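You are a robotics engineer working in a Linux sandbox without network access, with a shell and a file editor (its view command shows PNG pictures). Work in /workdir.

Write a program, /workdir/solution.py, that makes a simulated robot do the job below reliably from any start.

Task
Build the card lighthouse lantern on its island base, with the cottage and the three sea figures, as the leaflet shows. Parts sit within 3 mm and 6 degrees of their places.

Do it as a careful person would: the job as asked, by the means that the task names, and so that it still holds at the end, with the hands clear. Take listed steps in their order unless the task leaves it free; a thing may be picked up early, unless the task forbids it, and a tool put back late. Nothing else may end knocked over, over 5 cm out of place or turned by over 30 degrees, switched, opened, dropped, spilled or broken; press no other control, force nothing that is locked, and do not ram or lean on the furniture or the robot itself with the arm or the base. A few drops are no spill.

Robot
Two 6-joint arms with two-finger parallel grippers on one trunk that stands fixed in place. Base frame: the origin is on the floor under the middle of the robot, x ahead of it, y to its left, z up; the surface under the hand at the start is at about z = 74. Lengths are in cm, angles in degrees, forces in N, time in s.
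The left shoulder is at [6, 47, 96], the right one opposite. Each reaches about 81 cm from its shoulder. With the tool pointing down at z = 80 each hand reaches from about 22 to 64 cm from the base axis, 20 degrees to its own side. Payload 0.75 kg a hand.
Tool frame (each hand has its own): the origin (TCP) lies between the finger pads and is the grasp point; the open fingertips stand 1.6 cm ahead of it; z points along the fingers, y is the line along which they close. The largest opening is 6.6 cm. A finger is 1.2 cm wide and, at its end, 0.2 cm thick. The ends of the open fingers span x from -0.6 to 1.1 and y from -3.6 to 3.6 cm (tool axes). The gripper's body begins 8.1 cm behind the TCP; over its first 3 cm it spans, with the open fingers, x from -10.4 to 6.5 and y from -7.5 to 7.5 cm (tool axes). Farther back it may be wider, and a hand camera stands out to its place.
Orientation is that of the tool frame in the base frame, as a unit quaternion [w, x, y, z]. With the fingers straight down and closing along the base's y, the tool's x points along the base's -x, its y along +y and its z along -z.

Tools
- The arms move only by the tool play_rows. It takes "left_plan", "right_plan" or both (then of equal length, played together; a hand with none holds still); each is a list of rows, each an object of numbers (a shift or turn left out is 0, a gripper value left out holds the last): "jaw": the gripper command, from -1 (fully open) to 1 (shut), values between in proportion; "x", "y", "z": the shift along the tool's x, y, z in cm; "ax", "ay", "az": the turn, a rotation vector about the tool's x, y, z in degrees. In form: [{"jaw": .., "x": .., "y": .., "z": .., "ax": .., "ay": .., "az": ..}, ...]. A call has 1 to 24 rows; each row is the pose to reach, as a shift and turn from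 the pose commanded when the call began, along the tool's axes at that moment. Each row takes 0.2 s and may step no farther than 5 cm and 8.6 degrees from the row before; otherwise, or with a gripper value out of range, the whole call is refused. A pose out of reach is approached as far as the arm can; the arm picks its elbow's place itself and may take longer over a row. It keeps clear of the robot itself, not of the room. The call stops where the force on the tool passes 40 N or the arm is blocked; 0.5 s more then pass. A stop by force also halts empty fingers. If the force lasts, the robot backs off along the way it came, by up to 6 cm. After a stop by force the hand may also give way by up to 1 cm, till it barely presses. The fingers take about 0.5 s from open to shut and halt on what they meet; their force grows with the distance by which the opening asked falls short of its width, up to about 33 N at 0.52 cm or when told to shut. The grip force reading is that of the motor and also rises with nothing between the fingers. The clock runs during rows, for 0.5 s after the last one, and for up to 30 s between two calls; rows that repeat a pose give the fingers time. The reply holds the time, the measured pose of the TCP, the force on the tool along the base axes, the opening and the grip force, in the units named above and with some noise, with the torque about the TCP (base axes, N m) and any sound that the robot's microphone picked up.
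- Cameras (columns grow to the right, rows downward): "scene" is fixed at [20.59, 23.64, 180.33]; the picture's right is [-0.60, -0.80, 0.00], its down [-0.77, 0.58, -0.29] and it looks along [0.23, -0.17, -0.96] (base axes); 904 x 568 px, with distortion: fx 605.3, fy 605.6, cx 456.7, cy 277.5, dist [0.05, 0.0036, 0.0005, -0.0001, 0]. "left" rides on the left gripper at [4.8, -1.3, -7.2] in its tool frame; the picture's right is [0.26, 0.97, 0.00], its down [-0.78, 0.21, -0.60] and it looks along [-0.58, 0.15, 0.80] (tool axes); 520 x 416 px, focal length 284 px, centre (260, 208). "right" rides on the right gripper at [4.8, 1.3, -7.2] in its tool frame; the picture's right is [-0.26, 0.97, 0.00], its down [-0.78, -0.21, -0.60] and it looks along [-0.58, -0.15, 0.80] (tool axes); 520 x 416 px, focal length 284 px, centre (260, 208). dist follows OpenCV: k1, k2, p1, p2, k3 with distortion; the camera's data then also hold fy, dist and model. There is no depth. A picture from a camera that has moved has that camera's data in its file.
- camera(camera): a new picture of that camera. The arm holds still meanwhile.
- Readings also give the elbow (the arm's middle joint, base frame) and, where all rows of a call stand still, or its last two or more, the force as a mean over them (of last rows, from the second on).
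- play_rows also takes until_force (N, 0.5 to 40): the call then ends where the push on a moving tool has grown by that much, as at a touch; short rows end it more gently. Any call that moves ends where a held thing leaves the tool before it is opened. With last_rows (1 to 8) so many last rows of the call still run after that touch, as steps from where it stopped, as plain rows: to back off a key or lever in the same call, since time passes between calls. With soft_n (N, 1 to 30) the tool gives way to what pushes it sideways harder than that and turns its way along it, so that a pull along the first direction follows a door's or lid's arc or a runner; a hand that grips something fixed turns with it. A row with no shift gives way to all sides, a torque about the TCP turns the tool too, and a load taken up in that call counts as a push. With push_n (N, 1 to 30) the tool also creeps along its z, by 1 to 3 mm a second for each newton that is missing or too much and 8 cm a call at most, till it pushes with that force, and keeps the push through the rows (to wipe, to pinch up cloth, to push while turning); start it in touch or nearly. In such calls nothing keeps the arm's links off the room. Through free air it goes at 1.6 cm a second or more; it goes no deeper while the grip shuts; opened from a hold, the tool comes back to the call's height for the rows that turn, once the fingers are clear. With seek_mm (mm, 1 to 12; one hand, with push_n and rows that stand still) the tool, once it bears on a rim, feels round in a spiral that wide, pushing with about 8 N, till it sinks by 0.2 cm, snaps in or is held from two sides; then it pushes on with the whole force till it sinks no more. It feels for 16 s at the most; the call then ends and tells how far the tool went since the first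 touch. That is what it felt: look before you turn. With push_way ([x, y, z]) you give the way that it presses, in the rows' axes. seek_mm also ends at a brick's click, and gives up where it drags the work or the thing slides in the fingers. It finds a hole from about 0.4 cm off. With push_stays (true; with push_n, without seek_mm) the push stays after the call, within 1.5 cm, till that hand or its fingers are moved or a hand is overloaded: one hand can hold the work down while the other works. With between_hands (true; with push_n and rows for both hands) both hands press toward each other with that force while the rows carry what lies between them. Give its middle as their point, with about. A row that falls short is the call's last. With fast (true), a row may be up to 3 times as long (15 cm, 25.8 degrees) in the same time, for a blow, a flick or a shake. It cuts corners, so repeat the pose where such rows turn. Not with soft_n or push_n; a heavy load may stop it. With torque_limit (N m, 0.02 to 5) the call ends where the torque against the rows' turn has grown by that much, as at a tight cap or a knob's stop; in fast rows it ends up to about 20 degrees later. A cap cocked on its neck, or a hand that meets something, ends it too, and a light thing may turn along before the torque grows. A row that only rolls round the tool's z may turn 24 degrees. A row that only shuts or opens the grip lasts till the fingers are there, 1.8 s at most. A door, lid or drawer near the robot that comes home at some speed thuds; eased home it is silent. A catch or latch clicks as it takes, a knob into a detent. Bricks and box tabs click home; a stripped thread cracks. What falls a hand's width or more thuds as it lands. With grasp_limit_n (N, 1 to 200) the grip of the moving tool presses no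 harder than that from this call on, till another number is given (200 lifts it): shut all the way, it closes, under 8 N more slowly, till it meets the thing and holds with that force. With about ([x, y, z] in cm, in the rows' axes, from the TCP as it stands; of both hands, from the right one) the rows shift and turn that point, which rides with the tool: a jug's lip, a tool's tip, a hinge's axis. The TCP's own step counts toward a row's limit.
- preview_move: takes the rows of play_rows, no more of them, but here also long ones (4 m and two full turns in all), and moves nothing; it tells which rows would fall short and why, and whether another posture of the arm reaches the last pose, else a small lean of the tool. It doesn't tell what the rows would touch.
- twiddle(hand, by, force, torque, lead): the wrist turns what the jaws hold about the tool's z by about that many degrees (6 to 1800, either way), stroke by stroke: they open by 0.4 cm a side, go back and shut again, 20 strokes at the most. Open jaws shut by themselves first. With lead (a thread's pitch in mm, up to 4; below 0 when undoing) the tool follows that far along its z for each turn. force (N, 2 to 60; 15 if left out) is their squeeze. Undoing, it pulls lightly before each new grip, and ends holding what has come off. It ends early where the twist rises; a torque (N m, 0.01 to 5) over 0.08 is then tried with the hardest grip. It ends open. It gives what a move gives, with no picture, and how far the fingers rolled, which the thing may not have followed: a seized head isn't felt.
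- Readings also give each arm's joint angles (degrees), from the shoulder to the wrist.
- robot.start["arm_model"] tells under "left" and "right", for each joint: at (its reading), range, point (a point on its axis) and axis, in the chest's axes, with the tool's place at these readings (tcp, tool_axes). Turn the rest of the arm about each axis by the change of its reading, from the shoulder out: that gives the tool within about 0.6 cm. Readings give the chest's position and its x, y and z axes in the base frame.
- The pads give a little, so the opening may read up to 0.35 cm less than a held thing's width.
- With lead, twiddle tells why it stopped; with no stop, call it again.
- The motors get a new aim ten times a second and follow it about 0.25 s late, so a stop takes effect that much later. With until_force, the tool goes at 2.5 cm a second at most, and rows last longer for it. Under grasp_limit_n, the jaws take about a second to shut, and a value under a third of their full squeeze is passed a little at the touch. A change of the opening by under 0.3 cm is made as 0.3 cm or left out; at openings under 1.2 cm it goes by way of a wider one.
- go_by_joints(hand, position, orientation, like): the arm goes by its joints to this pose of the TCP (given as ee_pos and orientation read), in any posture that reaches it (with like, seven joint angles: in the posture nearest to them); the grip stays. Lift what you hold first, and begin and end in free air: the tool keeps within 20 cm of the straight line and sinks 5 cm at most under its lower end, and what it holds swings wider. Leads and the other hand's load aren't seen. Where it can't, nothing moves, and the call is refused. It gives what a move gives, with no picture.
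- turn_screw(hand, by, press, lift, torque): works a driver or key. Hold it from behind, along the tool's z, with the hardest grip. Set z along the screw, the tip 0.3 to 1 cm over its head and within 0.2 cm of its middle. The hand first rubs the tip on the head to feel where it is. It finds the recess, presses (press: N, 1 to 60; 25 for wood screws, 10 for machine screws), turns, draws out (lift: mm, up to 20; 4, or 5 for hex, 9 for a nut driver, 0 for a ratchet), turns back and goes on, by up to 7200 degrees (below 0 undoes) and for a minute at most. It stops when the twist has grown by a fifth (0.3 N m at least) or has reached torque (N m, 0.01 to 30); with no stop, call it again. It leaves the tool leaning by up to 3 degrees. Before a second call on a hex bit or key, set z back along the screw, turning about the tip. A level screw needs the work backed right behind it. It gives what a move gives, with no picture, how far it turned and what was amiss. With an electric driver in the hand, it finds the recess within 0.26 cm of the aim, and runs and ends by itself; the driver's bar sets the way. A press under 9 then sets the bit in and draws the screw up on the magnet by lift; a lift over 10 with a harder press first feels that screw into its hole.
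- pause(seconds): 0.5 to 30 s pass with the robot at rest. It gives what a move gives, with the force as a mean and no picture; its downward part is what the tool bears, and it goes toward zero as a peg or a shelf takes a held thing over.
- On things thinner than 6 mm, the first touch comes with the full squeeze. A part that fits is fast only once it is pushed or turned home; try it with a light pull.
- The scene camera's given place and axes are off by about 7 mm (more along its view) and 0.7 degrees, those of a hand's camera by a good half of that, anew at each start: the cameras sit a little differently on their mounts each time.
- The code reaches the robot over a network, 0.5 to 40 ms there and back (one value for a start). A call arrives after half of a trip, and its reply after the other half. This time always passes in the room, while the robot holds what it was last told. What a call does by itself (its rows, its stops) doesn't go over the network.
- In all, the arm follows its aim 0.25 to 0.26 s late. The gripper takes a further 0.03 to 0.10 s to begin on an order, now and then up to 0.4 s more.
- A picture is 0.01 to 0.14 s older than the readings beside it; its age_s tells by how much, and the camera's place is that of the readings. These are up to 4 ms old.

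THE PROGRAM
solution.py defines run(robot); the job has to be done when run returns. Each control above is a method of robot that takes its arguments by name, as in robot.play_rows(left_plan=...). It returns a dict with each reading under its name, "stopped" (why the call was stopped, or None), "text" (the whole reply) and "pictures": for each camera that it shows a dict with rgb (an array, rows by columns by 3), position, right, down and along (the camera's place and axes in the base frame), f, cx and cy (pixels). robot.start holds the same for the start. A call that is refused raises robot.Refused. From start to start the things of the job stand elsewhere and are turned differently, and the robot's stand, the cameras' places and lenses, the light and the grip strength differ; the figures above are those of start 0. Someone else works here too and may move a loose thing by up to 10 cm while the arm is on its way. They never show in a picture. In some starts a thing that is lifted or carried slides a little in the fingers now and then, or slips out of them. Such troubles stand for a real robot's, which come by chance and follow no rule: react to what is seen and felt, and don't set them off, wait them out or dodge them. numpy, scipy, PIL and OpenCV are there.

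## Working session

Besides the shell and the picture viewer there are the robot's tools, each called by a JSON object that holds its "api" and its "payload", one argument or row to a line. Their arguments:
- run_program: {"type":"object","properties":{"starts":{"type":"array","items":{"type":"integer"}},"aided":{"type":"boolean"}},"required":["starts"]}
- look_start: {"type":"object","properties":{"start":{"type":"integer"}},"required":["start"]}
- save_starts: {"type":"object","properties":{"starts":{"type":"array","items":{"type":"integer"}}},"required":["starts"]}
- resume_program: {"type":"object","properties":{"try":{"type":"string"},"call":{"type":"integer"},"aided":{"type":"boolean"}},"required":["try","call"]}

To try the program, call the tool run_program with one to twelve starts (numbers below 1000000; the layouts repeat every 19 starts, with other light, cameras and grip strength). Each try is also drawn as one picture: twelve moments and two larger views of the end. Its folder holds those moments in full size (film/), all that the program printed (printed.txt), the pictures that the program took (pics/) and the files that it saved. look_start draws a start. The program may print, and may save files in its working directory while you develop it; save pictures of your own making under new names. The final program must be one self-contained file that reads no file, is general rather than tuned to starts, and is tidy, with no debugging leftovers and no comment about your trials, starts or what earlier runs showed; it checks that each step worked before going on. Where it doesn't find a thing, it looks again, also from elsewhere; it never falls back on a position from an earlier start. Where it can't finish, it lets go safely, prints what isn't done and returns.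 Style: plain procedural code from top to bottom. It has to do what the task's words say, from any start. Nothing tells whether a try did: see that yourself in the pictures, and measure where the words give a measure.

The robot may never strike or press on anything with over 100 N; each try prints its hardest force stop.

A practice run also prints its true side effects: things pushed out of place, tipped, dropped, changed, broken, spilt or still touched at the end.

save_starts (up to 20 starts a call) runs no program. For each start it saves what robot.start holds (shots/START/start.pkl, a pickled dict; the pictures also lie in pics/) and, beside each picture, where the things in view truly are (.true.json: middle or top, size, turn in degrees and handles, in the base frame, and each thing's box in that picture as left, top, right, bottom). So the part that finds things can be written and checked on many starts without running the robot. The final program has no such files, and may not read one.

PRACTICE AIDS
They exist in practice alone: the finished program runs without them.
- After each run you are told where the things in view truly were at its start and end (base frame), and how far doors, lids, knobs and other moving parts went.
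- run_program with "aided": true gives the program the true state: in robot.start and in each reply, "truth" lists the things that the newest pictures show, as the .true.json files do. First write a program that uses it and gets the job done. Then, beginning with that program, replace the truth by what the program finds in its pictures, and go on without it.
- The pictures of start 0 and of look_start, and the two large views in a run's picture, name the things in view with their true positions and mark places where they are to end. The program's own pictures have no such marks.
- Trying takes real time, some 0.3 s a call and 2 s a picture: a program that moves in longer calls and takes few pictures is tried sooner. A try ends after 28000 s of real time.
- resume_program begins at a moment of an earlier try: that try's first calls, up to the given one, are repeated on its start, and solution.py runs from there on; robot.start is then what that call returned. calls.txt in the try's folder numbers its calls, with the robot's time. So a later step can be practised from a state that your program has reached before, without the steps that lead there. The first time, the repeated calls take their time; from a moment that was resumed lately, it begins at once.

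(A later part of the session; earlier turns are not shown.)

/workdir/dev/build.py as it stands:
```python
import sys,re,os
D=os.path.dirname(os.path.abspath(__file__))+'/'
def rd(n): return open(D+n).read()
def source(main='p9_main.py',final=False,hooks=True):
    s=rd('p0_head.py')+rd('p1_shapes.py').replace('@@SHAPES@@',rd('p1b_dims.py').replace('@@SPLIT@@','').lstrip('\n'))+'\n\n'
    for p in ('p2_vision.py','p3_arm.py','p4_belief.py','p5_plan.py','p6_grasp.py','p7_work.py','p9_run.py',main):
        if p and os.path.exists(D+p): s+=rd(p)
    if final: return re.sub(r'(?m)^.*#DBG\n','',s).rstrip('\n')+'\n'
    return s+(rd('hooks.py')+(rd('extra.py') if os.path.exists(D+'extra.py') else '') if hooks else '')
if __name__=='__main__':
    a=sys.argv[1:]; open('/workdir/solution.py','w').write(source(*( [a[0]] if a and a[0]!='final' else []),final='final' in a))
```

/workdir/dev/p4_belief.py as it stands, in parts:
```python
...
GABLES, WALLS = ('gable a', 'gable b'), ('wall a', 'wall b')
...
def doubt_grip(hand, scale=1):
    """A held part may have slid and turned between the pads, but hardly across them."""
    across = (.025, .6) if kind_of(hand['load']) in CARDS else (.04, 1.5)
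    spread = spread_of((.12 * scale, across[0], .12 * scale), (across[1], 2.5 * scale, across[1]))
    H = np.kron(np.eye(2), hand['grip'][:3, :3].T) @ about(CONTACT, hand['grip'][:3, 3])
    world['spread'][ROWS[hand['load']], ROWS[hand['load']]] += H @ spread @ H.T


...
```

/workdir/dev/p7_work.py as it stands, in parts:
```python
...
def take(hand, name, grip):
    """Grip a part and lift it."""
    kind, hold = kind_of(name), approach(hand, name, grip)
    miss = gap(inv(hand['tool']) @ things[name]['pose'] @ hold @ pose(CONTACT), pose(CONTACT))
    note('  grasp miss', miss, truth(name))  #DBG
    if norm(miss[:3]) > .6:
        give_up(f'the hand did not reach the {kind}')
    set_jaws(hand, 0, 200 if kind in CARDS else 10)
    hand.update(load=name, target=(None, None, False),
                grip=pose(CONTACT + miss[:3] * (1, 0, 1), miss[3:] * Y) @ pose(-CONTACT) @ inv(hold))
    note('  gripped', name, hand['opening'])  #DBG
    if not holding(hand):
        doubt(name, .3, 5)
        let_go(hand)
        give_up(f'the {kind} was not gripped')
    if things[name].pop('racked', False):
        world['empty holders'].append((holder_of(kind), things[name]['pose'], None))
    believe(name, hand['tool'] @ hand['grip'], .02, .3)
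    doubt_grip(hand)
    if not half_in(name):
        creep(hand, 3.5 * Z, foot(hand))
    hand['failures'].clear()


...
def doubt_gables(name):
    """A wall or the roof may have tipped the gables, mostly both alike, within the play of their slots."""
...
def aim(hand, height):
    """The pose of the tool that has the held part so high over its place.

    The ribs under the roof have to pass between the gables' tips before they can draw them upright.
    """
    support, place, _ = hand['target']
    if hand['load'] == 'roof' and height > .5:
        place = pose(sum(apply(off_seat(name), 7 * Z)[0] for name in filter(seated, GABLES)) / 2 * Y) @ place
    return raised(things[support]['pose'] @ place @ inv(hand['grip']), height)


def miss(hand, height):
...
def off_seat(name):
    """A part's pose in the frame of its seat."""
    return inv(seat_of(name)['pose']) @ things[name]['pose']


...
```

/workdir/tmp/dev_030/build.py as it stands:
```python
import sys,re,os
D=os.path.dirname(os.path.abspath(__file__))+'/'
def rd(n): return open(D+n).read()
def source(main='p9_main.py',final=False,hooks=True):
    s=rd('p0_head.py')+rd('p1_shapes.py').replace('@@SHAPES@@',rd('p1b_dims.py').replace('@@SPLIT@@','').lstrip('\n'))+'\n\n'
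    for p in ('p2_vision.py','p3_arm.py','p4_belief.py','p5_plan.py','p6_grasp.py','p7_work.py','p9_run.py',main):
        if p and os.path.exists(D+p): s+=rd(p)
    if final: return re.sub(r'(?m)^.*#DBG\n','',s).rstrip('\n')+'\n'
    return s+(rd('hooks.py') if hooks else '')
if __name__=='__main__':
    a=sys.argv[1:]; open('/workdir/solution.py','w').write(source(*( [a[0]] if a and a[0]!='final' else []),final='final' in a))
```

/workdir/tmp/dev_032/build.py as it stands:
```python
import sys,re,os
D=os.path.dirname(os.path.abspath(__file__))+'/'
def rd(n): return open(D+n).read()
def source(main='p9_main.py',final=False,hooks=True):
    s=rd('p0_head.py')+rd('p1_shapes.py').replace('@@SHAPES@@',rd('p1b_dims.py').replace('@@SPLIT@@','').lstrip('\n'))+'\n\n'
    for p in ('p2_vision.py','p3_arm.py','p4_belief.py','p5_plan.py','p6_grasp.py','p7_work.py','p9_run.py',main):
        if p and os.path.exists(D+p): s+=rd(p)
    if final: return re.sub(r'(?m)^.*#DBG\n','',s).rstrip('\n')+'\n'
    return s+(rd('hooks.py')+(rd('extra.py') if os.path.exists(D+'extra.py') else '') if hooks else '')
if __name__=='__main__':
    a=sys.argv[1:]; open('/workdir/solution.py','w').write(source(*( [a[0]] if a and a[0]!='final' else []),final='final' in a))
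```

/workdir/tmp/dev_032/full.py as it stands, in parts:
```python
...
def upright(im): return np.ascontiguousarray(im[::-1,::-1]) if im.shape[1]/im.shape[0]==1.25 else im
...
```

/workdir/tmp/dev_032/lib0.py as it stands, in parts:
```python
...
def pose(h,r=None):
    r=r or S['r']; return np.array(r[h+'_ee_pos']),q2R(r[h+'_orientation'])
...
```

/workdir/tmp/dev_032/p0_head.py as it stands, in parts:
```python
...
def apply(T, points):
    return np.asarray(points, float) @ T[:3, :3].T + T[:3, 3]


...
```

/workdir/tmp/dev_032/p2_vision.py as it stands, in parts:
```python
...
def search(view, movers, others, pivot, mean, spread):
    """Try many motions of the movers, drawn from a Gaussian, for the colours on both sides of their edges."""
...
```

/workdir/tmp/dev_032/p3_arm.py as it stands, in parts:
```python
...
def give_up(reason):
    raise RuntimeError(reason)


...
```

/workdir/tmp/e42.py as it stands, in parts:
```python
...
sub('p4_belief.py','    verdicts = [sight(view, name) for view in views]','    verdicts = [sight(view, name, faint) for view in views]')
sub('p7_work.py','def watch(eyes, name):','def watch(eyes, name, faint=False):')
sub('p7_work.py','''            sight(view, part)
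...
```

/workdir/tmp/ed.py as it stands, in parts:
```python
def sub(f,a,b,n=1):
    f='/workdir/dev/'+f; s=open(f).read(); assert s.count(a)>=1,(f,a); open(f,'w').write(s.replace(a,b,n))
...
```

```bash
cd /workdir; grep -n -A16 "^SEATS" dev/*.py | grep -v "^dev/m_\|^dev/core\|^dev/lib0" | cut -c1-170 | head -40; for r in 031_start114 032_start165 034_start174 035_start204 035_start202 035_start206; do echo == $r; awk '/seen roof/{s=$0} /dipped roof/{print s; print "      ", $0}  /left roof (True|False)/{print}' runs/$r/log.txt | uniq | sed -E 's/^[0-9|]+ +//; s/ +[0-9|]+ +dipped/ dipped/' | paste - - | sed -E 's/seen roof \[[^]]*\] \[[^]]*\]//' | cut -c1-150; done
```

```text
dev/p6_grasp.py:16:SEATS = {
dev/p6_grasp.py-17-    'gable a': seat(GABLE_SLOTS[0], DECK - 1, 1, yaw=90),
dev/p6_grasp.py-18-    'gable b': seat(GABLE_SLOTS[1], DECK - 1, 1, yaw=90),
dev/p6_grasp.py-19-    'wall a': seat(COTTAGE + (1.92, 0), DECK, 4.9, drops=(0, .8, 1.35, 1.65)),
dev/p6_grasp.py-20-    'wall b': seat(COTTAGE - (1.92, 0), DECK, 4.9, drops=(0, .8, 1.35, 1.65)),
dev/p6_grasp.py-21-    'roof': seat(COTTAGE, DECK + 3.65, 1.15, clear=2.6),
dev/p6_grasp.py-22-    **{name: seat(SPIGOT, DECK + k * DRUM['height'], DRUM['spigot'], (('island',) + ROUND)[k])
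dev/p6_grasp.py-23-       for k, name in enumerate(ROUND[:6])},
dev/p6_grasp.py-24-    'light': seat(SPIGOT, LANTERN, .6, 'gallery', clear=1.1),
dev/p6_grasp.py-25-    'glazing': seat(SPIGOT, LANTERN, .6, 'gallery', lead=2.9),
dev/p6_grasp.py-26-    'dome': seat(SPIGOT, LANTERN + GLAZING_TOP - DOME_PLUG, DOME_PLUG, 'glazing'),
dev/p6_grasp.py-27-    **{name: seat(spot, DECK - 1, 1) for name, spot in FIGURE_SLOTS.items()}}
dev/p6_grasp.py-28-
dev/p6_grasp.py-29-# The point of the tool that meets a part, and for each kind its width and the places where it may be met.
dev/p6_grasp.py-30-CONTACT = np.array([.36, 0, 1.15])
dev/p6_grasp.py-31-GRIPS = dict(
dev/p6_grasp.py-32-    gable=(.2, [(0, 0, 5.3)]), wall=(.2, [(0, y, 3.5) for y in (0, -.7, .7, -1.3, 1.3, -1.7, 1.7)]),
== 031_start114
 ([54.9, -2.0, 84.1], -90.0, 1)	 dipped roof [-0.11 -0.06 -0.41]
 ([54.9, -2.0, 84.3], -90.0, 1)	 dipped roof [-0.03 -0.04 -0.28]
 ([54.9, -2.1, 84.2], -90.0, 1)	 dipped roof [-0.03 -0.02 -0.40]
 ([54.9, -2.3, 84.0], -89.0, 2)	 dipped roof [-0.01 0.03 -0.10]
left roof True [0.02 -0.04 0.01] 1.25 ([54.9, -2.2, 82.6], -90.0, 0)	
== 032_start165
 ([54.9, -6.8, 84.2], -90.0, 1)	 dipped roof [-0.12 -0.11 -0.33]
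 ([54.9, -7.0, 84.0], -91.0, 0)	 dipped roof [-0.01 -0.06 -0.35]
 ([54.9, -7.0, 84.2], -91.0, 1)	 dipped roof [-0.06 0.02 -0.35]
 ([54.9, -7.0, 84.1], -91.0, 0)	 dipped roof [-0.00 -0.11 -0.38]
 ([55.0, -7.1, 84.3], -91.0, 1)	 dipped roof [-0.01 -0.09 -0.59]
 ([55.0, -7.1, 84.3], -91.0, 1)	 dipped roof [-0.05 -0.22 -0.09]
left roof True [0.02 0.02 -0.03] 0.59 ([54.9, -7.2, 82.6], -90.0, 0)	left roof True [-0.08 0.07 0.02] 0.70 ([54.9, -7.1, 82.6], -90.0, 0)
== 034_start174
 ([55.0, -7.0, 84.0], -90.0, 1)	 dipped roof [0.04 -0.01 -0.15]
left roof True [0.10 0.19 -0.05] 1.06 -0.01 ([55.0, -7.0, 82.6], -90.0, 0)	left roof True [0.09 0.18 -0.04] 0.48 -0.01 ([55.0, -7.0, 82.6], -90.0, 0)
left roof True [0.09 0.19 -0.03] 0.57 -0.00 ([55.0, -7.0, 82.6], -90.0, 0)	 ([54.9, -7.0, 84.2], -89.0, 2)
 dipped roof [-0.02 -0.12 -0.28]	left roof True [0.12 -0.04 0.03] 1.24 0.01 ([55.0, -7.2, 82.6], -90.0, 0)
== 035_start204
 ([55.0, -6.9, 84.3], 90.0, 2)	 dipped roof [-0.14 -0.07 -0.70]
 ([55.0, -6.9, 84.3], 90.0, 2)	 dipped roof [-0.19 -0.29 -0.36]
 ([54.9, -7.1, 84.1], 90.0, 2)	 dipped roof [-0.08 -0.07 -0.37]
 ([55.0, -7.1, 84.1], 90.0, 2)	 dipped roof [-0.12 -0.01 -0.13]
left roof True [0.05 -0.02 0.03] 1.02 -0.01 ([55.0, -7.2, 82.6], 90.0, 0)	left roof True [-0.12 -0.02 0.01] 0.43 0.01 ([55.0, -7.2, 82.6], 90.0, 0)
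== 035_start202
 ([55.0, -16.9, 84.2], 90.0, 2)	 dipped roof [-0.03 0.05 -0.33]
left roof True [0.02 0.12 0.02] 1.31 -0.00 ([55.0, -17.1, 82.6], 90.0, 0)	left roof True [-0.06 0.11 0.03] 1.35 -0.01 ([54.9, -17.1, 82.6], 90.0, 0)
== 035_start206
 ([55.0, -6.9, 84.0], 90.0, 1)	 dipped roof [-0.20 -0.08 -0.40]
 ([54.9, -6.9, 84.2], 90.0, 1)	 dipped roof [-0.01 -0.04 -0.45]
 ([54.9, -7.0, 84.1], 90.0, 1)	 dipped roof [-0.06 0.03 -0.38]
 ([54.9, -6.9, 84.2], 90.0, 1)	 dipped roof [-0.07 -0.00 -0.42]
 ([54.9, -7.0, 84.3], 90.0, 2)	 dipped roof [-0.07 0.01 -0.38]
 ([54.9, -7.0, 84.3], 90.0, 2)	 dipped roof [-0.21 -0.09 -0.41]
 ([54.9, -7.0, 84.1], 90.0, 1)	 dipped roof [-0.05 -0.04 -0.47]
 ([54.9, -7.0, 84.1], 91.0, 1)	 dipped roof [-0.12 -0.01 -0.40]
 ([54.9, -7.0, 84.0], 90.0, 1)	 dipped roof [-0.05 -0.06 -0.41]
 ([54.9, -7.0, 84.1], 90.0, 1)	 dipped roof [-0.07 -0.05 -0.45]
 ([54.9, -7.0, 84.0], 90.0, 1)	 dipped roof [-0.00 -0.01 -0.46]
 ([54.9, -7.0, 84.0], 90.0, 2)	 dipped roof [-0.08 0.01 -0.47]
 ([54.9, -7.1, 84.1], 90.0, 1)	 dipped roof [-0.02 0.09 -0.08]
left roof True [0.07 0.17 -0.01] 0.29 0.00 ([55.0, -7.1, 82.6], 90.0, 0)	left roof True [-0.05 0.13 0.01] 0.59 0.01 ([55.0, -7.1, 82.6], 90.0, 0)
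```

```bash
cd /workdir; cat > tmp/roofy.py <<'E'
import glob,re,collections
import numpy as np
shift={0:5,8:5,4:-5,6:-5,11:5,12:-10}
tab=collections.defaultdict(lambda:[0,0,0])
tabx=collections.defaultdict(lambda:[0,0,0])
for f in sorted(glob.glob('runs/0[23][0-9]_start*/log.txt')):
    r=int(f[5:8]); s=int(re.search(r'start(\d+)',f).group(1))
    if r<26: continue
    L=open(f).read().split('\n')
    last=None
    for i,l in enumerate(L):
        if 'seen roof' in l:
            m=re.search(r'\(\[([-\d.]+), ([-\d.]+), ([-\d.]+)\]',l)
            last=m and [float(v) for v in m.groups()]
        if 'dipped roof' in l and last:
            j=i+1; n=0
            while 'stir' in L[j]: j+=1; n+=1
            z=float(re.search(r'([-\d.]+)\]\s*$',L[j-1]).group(1))
            ok = 0 if n==0 else (1 if z>-.2 else 2)
            y=round(last[1]+7.15-shift.get(s%19,0),2)
            x=round((last[0]-55+2.5)%5-2.5,2)
            tab[y][ok]+=1; tabx[x][ok]+=1
            last=None
for k in sorted(tab): print('y',k,tab[k])
for k in sorted(tabx): print('x',k,tabx[k])
E
python tmp/roofy.py
```

```text
y -0.15 [1, 0, 0]
y -0.05 [7, 1, 0]
y 0.05 [17, 3, 5]
y 0.15 [13, 6, 14]
y 0.25 [7, 6, 6]
y 0.35 [5, 3, 1]
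y 0.45 [1, 0, 0]
x -0.2 [3, 1, 0]
x -0.1 [26, 7, 21]
x 0.0 [22, 11, 5]
```

```bash
cd /workdir; cp -r dev tmp/dev_035; cd dev; cat > ../tmp/e50.py <<'E'
from ed import *
sub('p7_work.py', """    The ribs under the roof have to pass between the gables' tips before they can draw them upright.
    \"\"\"
    support, place, _ = hand['target']
    if hand['load'] == 'roof' and height > .5:
        place = pose(sum(apply(off_seat(name), 7 * Z)[0] for name in filter(seated, GABLES)) / 2 * Y) @ place
""", """    The ribs under the roof have to pass between the gables' tips before they can draw them upright.
    If a rib has met a tip, the roof comes down a little to one side the next time.
    \"\"\"
    support, place, _ = hand['target']
    if hand['load'] == 'roof' and height > .5:
        lean = sum(apply(off_seat(name), 7 * Z)[0] for name in filter(seated, GABLES)) / 2
        place = pose((lean + SIDESTEPS[hand['refusals'] % len(SIDESTEPS)]) * Y) @ place
""")
sub('p7_work.py', """        doubt_grip(hand)
        doubt_gables(hand['load'])
    give_up(""", """        hand['refusals'] += 1
        doubt_grip(hand)
        doubt_gables(hand['load'])
    give_up(""")
sub('p7_work.py', """    hand.update(load=name, target=(None, None, False),
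""", """    hand.update(load=name, target=(None, None, False), refusals=0,
""")
E
PYTHONPATH=../tmp python ../tmp/e50.py; sed -n 1,16p p6_grasp.py; grep -n "load=" *.py | grep -v "^m_\|^core\|^lib0"; grep -n "\['load'\] = " p*.py
```

```text
# ---------------------------------------------------------------- seats and grips

def seat(spot, z, entry, support='island', yaw=0, lead=.45, clear=0, drops=(0,)):
    """A part's place on the island, with the heights over it at which it enters, is clear and may be let go.

    The part is lined up by its lead above the entry.
    """
    return dict(pose=pose((*spot, z), yaw * Z), entry=entry, lead=lead, clear=max(entry + lead + 1.5, clear + 2),
                drops=drops, support=support, final=True)


COTTAGE = np.mean(GABLE_SLOTS, axis=0)
NOTCH = 2.3
EASY_REACH = (38, 4)
LANTERN = DECK + 5 * DRUM['height'] + GALLERY_DECK
SEATS = {
p5_plan.py:23:def pieces_of(opening, load=None):
p7_work.py:60:    hand.update(load=name, target=(None, None, False), refusals=0,
p9_run.py:12:        hands[side] = dict(side=side, shoulder=shoulder, signs=signs, error=np.zeros(18), load=None, jaw=-1., sag=SAG,
p7_work.py:426:    name, hand['load'] = hand['load'], None
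```

```bash
cd /workdir/dev; sed -i 's/^NOTCH = 2.3$/NOTCH = 2.3\nSIDESTEPS = (0, -.18, .18, -.09, 0)/' p6_grasp.py; sed -i 's/^SIDESTEPS = .*/SIDESTEPS = (0, -.18, .18, -.09, .09)/' p6_grasp.py; cd ..; python dev/build.py final; python tmp/undef.py; wc solution.py; awk 'length>120' solution.py; sed -n 1,420p solution.py | cut -c1-125 | grep -n -v "^$" | sed -n 1,175p | cut -d: -f2-
```

```text
unused run
 2132 12920 98332 solution.py
"""Build the card lighthouse lantern: cottage, tower and sea figures, in the leaflet's order.
Lengths are in cm, angles in degrees, and a pose is a 4 x 4 matrix.  Every part is found by fitting a
model of its shape to the pictures, and is steered to its seat by the camera of the hand that holds it.
"""
import cv2
import numpy as np
from numpy.lib.stride_tricks import sliding_window_view
from scipy.ndimage import gaussian_filter1d
from scipy.spatial import ConvexHull
from scipy.spatial.transform import Rotation
inv, norm = np.linalg.inv, np.linalg.norm
Y, Z = np.eye(3)[1:]
# ---------------------------------------------------------------- poses
def pose(shift=(0, 0, 0), turn=(0, 0, 0)):
    """The pose of a shift and a rotation vector."""
    T = np.eye(4)
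    T[:3, :3] = cv2.Rodrigues(np.radians(np.array(turn, float)))[0]
    T[:3, 3] = shift
    return T
def apply(T, points):
    return np.asarray(points, float) @ T[:3, :3].T + T[:3, 3]
def turn_of(R):
    return np.degrees(Rotation.from_matrix(R[:3, :3]).as_rotvec())
def gap(A, B):
    """Shift and turn, along the base axes, that take pose B to pose A."""
    return np.r_[A[:3, 3] - B[:3, 3], turn_of(A[:3, :3] @ B[:3, :3].T)]
def nudged(T, step):
    """Pose T after a shift and a turn about its own origin, both along the base axes."""
    return pose(T[:3, 3] + step[:3], step[3:]) @ pose(-T[:3, 3]) @ T
def about(origin, pivot):
    """Turns a small motion about an origin into the same motion about a pivot."""
    H = np.eye(6)
    H[:3, 3:] = np.radians(np.cross(np.eye(3), pivot - origin)).T
    return H
def unit(v):
    return v / (norm(v, axis=-1, keepdims=True) + 1e-12)
def angle(a, b):
    return np.degrees(np.arctan2(norm(np.cross(a, b)), np.dot(a, b)))
def heading(v):
    return np.degrees(np.arctan2(v[1], v[0]))
# ---------------------------------------------------------------- shapes of the kit and the gripper
PAINT = dict(
    backdrop=(170, 165, 155), table=(200, 172, 136), mat=(81, 107, 96), wood=(192, 168, 131),
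    paper=(235, 235, 217), sea=(116, 154, 194), foam=(220, 228, 226), sand=(219, 215, 168),
    side=(58, 80, 116), tan=(192, 178, 150), lining=(147, 137, 108), slot=(30, 34, 42), hole=(0, 0, 0),
    red=(180, 84, 68), white=(200, 202, 187), navy=(65, 69, 100), yellow=(228, 197, 84),
    orange=(255, 162, 60), gable=(128, 155, 178), wall=(195, 197, 180), pane=(195, 180, 122),
    frame=(80, 85, 115), pale=(148, 168, 199), whale=(56, 66, 127), ochre=(190, 173, 100),
    amber=(172, 125, 47), sail=(206, 213, 204), brick=(136, 61, 46), cut=(178, 166, 139), finger=(52, 51, 46))
PAINT_NAMES = list(PAINT)
COLOURS = np.array(list(PAINT.values()), np.float32)
def triangles(corners):
    """Cut a flat polygon into triangles by clipping its ears."""
    P = np.array(corners, float)
    up = np.cross(P, np.roll(P, -1, 0)).sum(0)
    out = []
    while len(P) > 3:
        for i in range(len(P)):
            ear = P[[i - 1, i, (i + 1) % len(P)]]
            sides = np.roll(ear, -1, 0) - ear
            inside = (np.cross(sides, P[:, None] - ear) @ up > 1e-9).all(1)
            if np.cross(sides[0], sides[1]) @ up > 0 and not inside.any():
                break
        out.append(ear)
        P = np.delete(P, i, 0)
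    return out + [P]
def flat(corners, paint):
    return [(t, paint) for t in triangles(corners)]
def band(low, high, paint):
    """The faces between two closed loops of equally many points."""
    return [(np.array(t, float), paint) for i in range(len(low))
            for t in ((low[i - 1], low[i], high[i]), (low[i - 1], high[i], high[i - 1]))]
def prism(low, high, paint):
    return band(low, high, paint) + flat(low, paint) + flat(high, paint)
def level(points, z):
    return [(x, y, z) for x, y in points]
def oblong(x0, x1, y0, y1):
    return [(x0, y0), (x1, y0), (x1, y1), (x0, y1)]
def block(x0, x1, y0, y1, z0, z1, paint, top=None):
    low, high = level(oblong(x0, x1, y0, y1), z0), level(oblong(x0, x1, y0, y1), z1)
    return band(low, high, paint) + flat(high, top or paint)
def ring(radius, z, count=32):
    a = np.arange(count) * 2 * np.pi / count
    return np.c_[radius * np.cos(a), radius * np.sin(a), np.full(count, z)]
def lathe(profile):
    """A round body from (radius, height, paint of the stretch that ends here)."""
    return [face for (r0, z0, _), (r1, z1, paint) in zip(profile, profile[1:])
            for face in band(ring(r0, z0), ring(r1, z1), paint)]
def card(outline, paint, back, prints):
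    """A 2 mm card that stands in its y-z plane; outlines are drawn as seen from the front (-x)."""
    def face(points, x):
        return [(x, -u, v) for u, v in points]
    faces = flat(face(outline, -.1), paint) + flat(face(outline, .1), back)
    faces += band(face(outline, -.1), face(outline, .1), 'cut')
    for layer, (points, ink) in enumerate(prints):
        for side in (-1, 1) if back == paint else (-1,):
            faces += flat(face(points, side * (.101 + .0004 * layer)), ink)
    return faces
def mirrored(half):
    return list(half) + [(-u, v) for u, v in half[::-1] if u]
def moved(faces, T):
    return [(apply(T, t), paint) for t, paint in faces]
def mesh(faces, spacing=.1):
    """Triangles with their paints, and points along all the edges that can show in a picture."""
    faces = [(t, p) for t, p in faces if norm(np.cross(t[1] - t[0], t[2] - t[0])) > 1e-7]
    tris = np.array([t for t, _ in faces])
    paint = np.array([PAINT_NAMES.index(p) for _, p in faces])
    normals = unit(np.cross(tris[:, 1] - tris[:, 0], tris[:, 2] - tris[:, 0]))
    users = {}
    for k, corners in enumerate(np.round(tris, 4).tolist()):
        for i in range(3):
            users.setdefault(tuple(sorted((tuple(corners[i - 1]), tuple(corners[i - 2])))), []).append((k, i))
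    edges, sharp, points, edge_of = [], [], [], []
    for (a, b), used in users.items():
        (k, i), (m, j) = used[0], used[-1]
        bend = abs(normals[k] @ normals[m])
        marked = len(used) != 2 or paint[k] != paint[m] or bend < .6
        if marked or bend < .9999:
            count = int(np.ceil(norm(np.subtract(b, a)) / spacing))
            points.append(a + np.outer((np.arange(count) + .5) / count, np.subtract(b, a)))
            edge_of += [len(edges)] * count
            edges.append((a, b, tris[k, i], tris[m, j]))
            sharp.append(marked)
    corners = tris.reshape(-1, 3)
    centre = (corners.min(0) + corners.max(0)) / 2
    return dict(tris=tris, paint=paint, normals=normals, edges=np.array(edges), sharp=np.array(sharp),
                points=np.vstack(points), edge_of=np.array(edge_of), centre=centre,
                radius=norm(corners - centre, axis=1).max())
# Heights over the floor, and the robot's own beam.
TABLE, MAT = 74., 74.9
BEAM = dict(front=18.8, top=84.2)
# The island with its holding corners, mat and leaflet, from the middle of its underside; x is away from the figures.
DECK = 1.56
ISLAND = (6.65, 12.05)
CORNER = dict(inner=.03, outer=.73, length=2.2, height=.73)
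MAT_EDGES = (-20.47, 11.4, -32.92, 32.93)
LEAFLET = dict(x=13.6, dx=12.4, y0=-21.3, y1=21.3, z0=-.8, z1=26.5)
SPIGOT = (2.2, 6.22)
GABLE_SLOTS = ((2.38, -2.44), (2.38, -7.96))
FIGURE_SLOTS = dict(whale=(-4.615, 7.615), seahorse=(-4.615, 0.), boat=(-4.615, -7.615))
COAST = [(6.65, 10.12), (5.75, 10.77), (4.56, 10.84), (4.11, 11.24), (3.36, 11.58), (2.63, 11.63), (1.88, 11.36),
         (1.1, 10.8), (.2, 10.78), (-.46, 10.5), (-1.04, 9.82), (-1.42, 9.01), (-1.75, 7.35), (-1.81, 5.93),
         (-2.16, 4.77), (-2.45, 2.66), (-2.46, 1.22), (-2.17, -1.62), (-2.29, -4.87), (-2.16, -6.38), (-1.93, -7.37),
         (-1.52, -8.33), (-.79, -9.31), (0, -10.69), (.48, -11.18), (1.08, -11.49), (1.89, -11.45), (2.92, -10.83),
         (3.41, -11.15), (3.89, -11.43), (4.7, -11.48), (5.31, -11.22), (6.07, -10.26), (6.65, -9.)]
# The tower: the drums' radii and common measures, then sections as (radius, height).
DRUMS = (3., 2.8, 2.6, 2.4, 2.2)
DRUM = dict(height=2.6, spigot=.6, taper=.184, shoulder=.415, rim=.36)
GALLERY_DECK, GLAZING_TOP, DOME_PLUG = .92, 3.95, .55
GALLERY = [(0, .65), (1.65, .65), (1.65, 0), (2.05, 0), (2.83, .73), (2.83, GALLERY_DECK), (1.665, GALLERY_DECK),
           (1.665, 1.37), (1.52, 1.51), (1.275, 1.51), (1.275, GALLERY_DECK), (0, GALLERY_DECK)]
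LIGHT = [(0, 0), (1.09, 0), (1.2, .11), (1.2, 1.95), (0, 1.95)]
FLAME = [(.25, 1.955), (.39, 2.26), (.25, 2.82), (0, 3.1)]
DOME = [(0, 0), (1.51, 0), (1.64, .13), (1.64, DOME_PLUG), (2.3, DOME_PLUG), (2.3, 1.38), (.31, 2.85), (.47, 3.41),
        (.32, 3.77), (0, 3.77)]
# The cottage and the figures: outlines as (across, up), of gable and wall one half only.
ROOF = dict(half=3.26, rise=2.55, eave=(3.35, .13), ridge=2.82, length=4.14, chimney=.705, top=4.98)
GABLE = [(1.22, 0), (1.3, .1), (1.3, 1), (2.79, 1), (2.79, 5), (2.2, 5.46), (2.14, 5.35), (2.14, 2.97), (1.86, 2.97),
         (1.85, 5.4), (1.55, 5.96), (0, 7.17)]
WALL = [(2.52, 0), (2.62, .4), (2.62, 2), (2.89, 2), (2.89, .4), (3., 0), (3.61, 0), (3.61, 4)]
TAB = [(-1.6, 1), (-1.3, 1), (-1.3, .1), (-1.22, 0), (1.22, 0), (1.3, .1), (1.3, 1), (1.6, 1)]
WHALE = [(3.02, 4.22), (-1.97, 4.6), (-2.61, 2.78), (-2.52, 2.07)]
SEAHORSE = [(1.34, 4.17), (.86, 5.85), (.36, 6.3), (-.4, 6.34), (-1.59, 5.26)]
BOAT = [(2.58, 2.57), (.35, 6.24), (.1, 6.34), (-.75, 6.07), (-2.28, 2.48)]
WHALE_PRINT = [(-2.5, 2.7), (-2.3, 2.1), (-1.7, 1.65), (-.7, 1.45), (.9, 1.57), (1.85, 2.05), (2.25, 2.8), (2.18, 3.4),
               (2.8, 4.1), (2.05, 3.88), (1.4, 4.12), (1.98, 3.4), (1.65, 2.8), (.95, 2.62), (.3, 2.9), (-.5, 3.55),
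               (-1.3, 3.76), (-2.1, 3.45)]
SEAHORSE_PRINT = [(.5, 2.), (.65, 3.4), (.5, 4.4), (.85, 5.2), (.45, 6.05), (-.35, 6.15), (-1.35, 5.25), (-1.3, 5.05),
                  (-.4, 5.4), (.05, 5.2), (-.55, 4.4), (-.68, 3.8), (-.4, 3.1), (.15, 2.4)]
BOAT_PRINT = [(-2.15, 2.43), (-1.62, 1.55), (1.62, 1.55), (2.38, 2.43), (.18, 2.43), (.18, 6.1), (.02, 6.1),
              (.02, 2.43)]
# The gripper in the tool's frame: a finger's sections at tip and root, its knuckle, and boxes round the body.
FINGER = [(-.122, .848, .012, .2, 1.54), (-2.102, 1.956, .551, 2.636, -4.)]
KNUCKLE = dict(x=2.55, z=-5.82, radius=.8, y0=.585, y1=2.8)
PALM = [(-2.2, 2.2, -7.6, 7.6, -10., -7.3), (-3.4, 3.4, -7.6, 7.6, -10.6, -9.6), (-10.4, -3., -2.3, 2.3, -13.8, -8.6),
```

```bash
cd /workdir; grep -n -i -E "truth|debug|#DBG|note\(|open\(|pickle|imwrite|os\.|trial|earlier run|start [0-9]|TODO|practice|aided" solution.py; echo ---; grep -n -E "^\s*#|\S +# " solution.py | grep -v -e "-----" | cut -c1-150; echo ---; grep -n "print(" solution.py; echo ---; sed -n '/^# -* .*the job\|^def survey/,$p' solution.py | head -0; cat dev/p9_run.py dev/p9_main.py | grep -v "#DBG"
```

```text
---
181:# Heights over the floor, and the robot's own beam.
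185:# The island with its holding corners, mat and leaflet, from the middle of its underside; x is away from the figures.
200:# The tower: the drums' radii and common measures, then sections as (radius, height).
211:# The cottage and the figures: outlines as (across, up), of gable and wall one half only.
228:# The gripper in the tool's frame: a finger's sections at tip and root, its knuckle, and boxes round the body.
813:# One covariance, world['spread'], covers the poses of all things and the errors of both arms: offsets of the joints,
814:# a shift on the tool, a shift at the base, and a shift and turn that change with the posture.
1432:# The point of the tool that meets a part, and for each kind its width and the places where it may be met.
---
2095:        print('Setback:', trouble)
2132:    print('Not done: ' + ', '.join(undone()) if undone() else 'Lighthouse, cottage and figures are in place.')
---
# ---------------------------------------------------------------- the job

def begin(robot):
    for state in (hands, things, world):
        state.clear()
    unknowns = max(rows.stop for rows in ROWS.values())
    world.update({'robot': robot, 'spread': np.zeros((unknowns, unknowns)), 'empty holders': [], 'leads': [],
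                  'first limits': {'roof': .19}})
    for side in ('left', 'right'):
        shoulder = np.add(robot.start['arm_model'][side]['point'][1], robot.start['chest position'])
        signs = np.where([1, 0, 0, 1, 0, 1], -np.sign(shoulder[1]), 1)
        hands[side] = dict(side=side, shoulder=shoulder, signs=signs, error=np.zeros(18), load=None, jaw=-1., sag=SAG,
                           failures=[])
        world['spread'][ROWS[side], ROWS[side]] = np.diag(ARM_DOUBT ** 2)
    take_readings(robot.start)
    for side, hand in hands.items():
        view, outward = view_of(robot.start['pictures'][side]), np.sign(hand['shoulder'][1])
        mount = inv(hand['tool']) @ view['pose']
        hand.update(mount=mount, lens=view, mount_spread=spread_of(.35, .25), seen_at=hand['q'],
                    rest=posture(hand, pose((33, 33 * outward, 98)) @ leaning(-25 * outward, 10)))
        find_mount(hand, view)
    for hand in hands.values():
        glide(hand, hand['q'] + SAG)


def sort_cards():
    """Of two equal cards, take first the one that stands in the way of the other."""
    for a, b in (GABLES, WALLS):
        if middle(a)[1] > middle(b)[1]:
            first, second = things[a]['pose'], things[b]['pose']
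            believe(a, second, .2, 1.5)
            believe(b, first, .2, 1.5)


def laden():
    return next((hand for hand in hands.values() if hand['load']), None)


def move(name, scene, early=None):
    """Take a part and put it in its seat, or in a resting place on its way there."""
    cost, hand, grip, place = plan(name, scene, early)
    if cost == np.inf:
        give_up(f'the {kind_of(name)} cannot be reached')
    hand['place'] = place
    take(hand, name, grip)
    leave(hand, [place])


def make_room(turn):
    """Move out now any later part that the growing model would put out of reach."""
    for name in loose():
        if name != turn and kind_of(name) not in CARDS and not things[name].get('reachable'):
            things[name]['reachable'] = True
            scene = scene_before(name)
            cost = plan(name, scene)[0]
            if cost > 5 and plan(name, scene, standing(name))[0] < cost - 1:
                move(name, scene, standing(name))


def advance(name):
    """Do what is next for the part whose turn it is."""
    hand = laden()
    if hand:
        places = [hand['place']] * (hand['load'] == name or not hand['place']['final'])
        leave(hand, places + resting_places(hand['load'], standing()))
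    elif world['leads'] or name not in things:
        survey()
        if name not in things:
            give_up(f'the {kind_of(name)} is not found')
    else:
        make_room(name)
        move(name, standing(name))


def recover():
    """After a setback, get both hands under control and up into free air."""
    for hand in hands.values():
        if hand['command'] is None:
            glide(hand, hand['q'] + SAG)
        if hand['load'] and not holding(hand):
            succeeds(trace, hand)
        for _ in range(2):
            if clearance(hand['tool'], pieces_now(hand), clutter(standing())) < 1.5:
                creep(hand, 3.5 * way_out(hand['tool']), apply(hand['tool'], CONTACT))


def take_stock():
    """Find the island and the parts."""
    survey()
    if set(missing()) & {'island', *GABLES, *WALLS}:
        give_up('not found: ' + ', '.join(missing()))
    pin('island', things['island']['pose'], .001, .001)
    sort_cards()


def succeeds(step, *arguments):
    try:
        step(*arguments)
    except (RuntimeError, world['robot'].Refused) as trouble:
        print('Setback:', trouble)
        return False
    return True


def undone():
    return [name for name in STEPS if not seated(name)]


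def build():
    """Take the steps in their order, until all are done or one has failed too often. A vain search counts fourfold."""
    tries = dict.fromkeys(STEPS, 0)
    while undone() and tries[undone()[0]] < 12:
        name = undone()[0]
        lost = name not in things
        if not succeeds(advance, name):
            succeeds(recover)
        tries[name] += 4 if lost and name not in things else 1


def look_over():
    """See that cottage and tower still stand, by the parts that top them."""
    for name in ('roof', 'dome'):
        verify([], name, things[name]['pose'])


def run(robot):
    begin(robot)
    if succeeds(take_stock) or succeeds(recover) and succeeds(take_stock):
        build()
        if not undone() and not succeeds(look_over):
            succeeds(recover)
            build()
    for hand in hands.values():
        if hand['load'] and not succeeds(put_down, hand):
            succeeds(let_go, hand)
        succeeds(park, hand)
    print('Not done: ' + ', '.join(undone()) if undone() else 'Lighthouse, cottage and figures are in place.')
```

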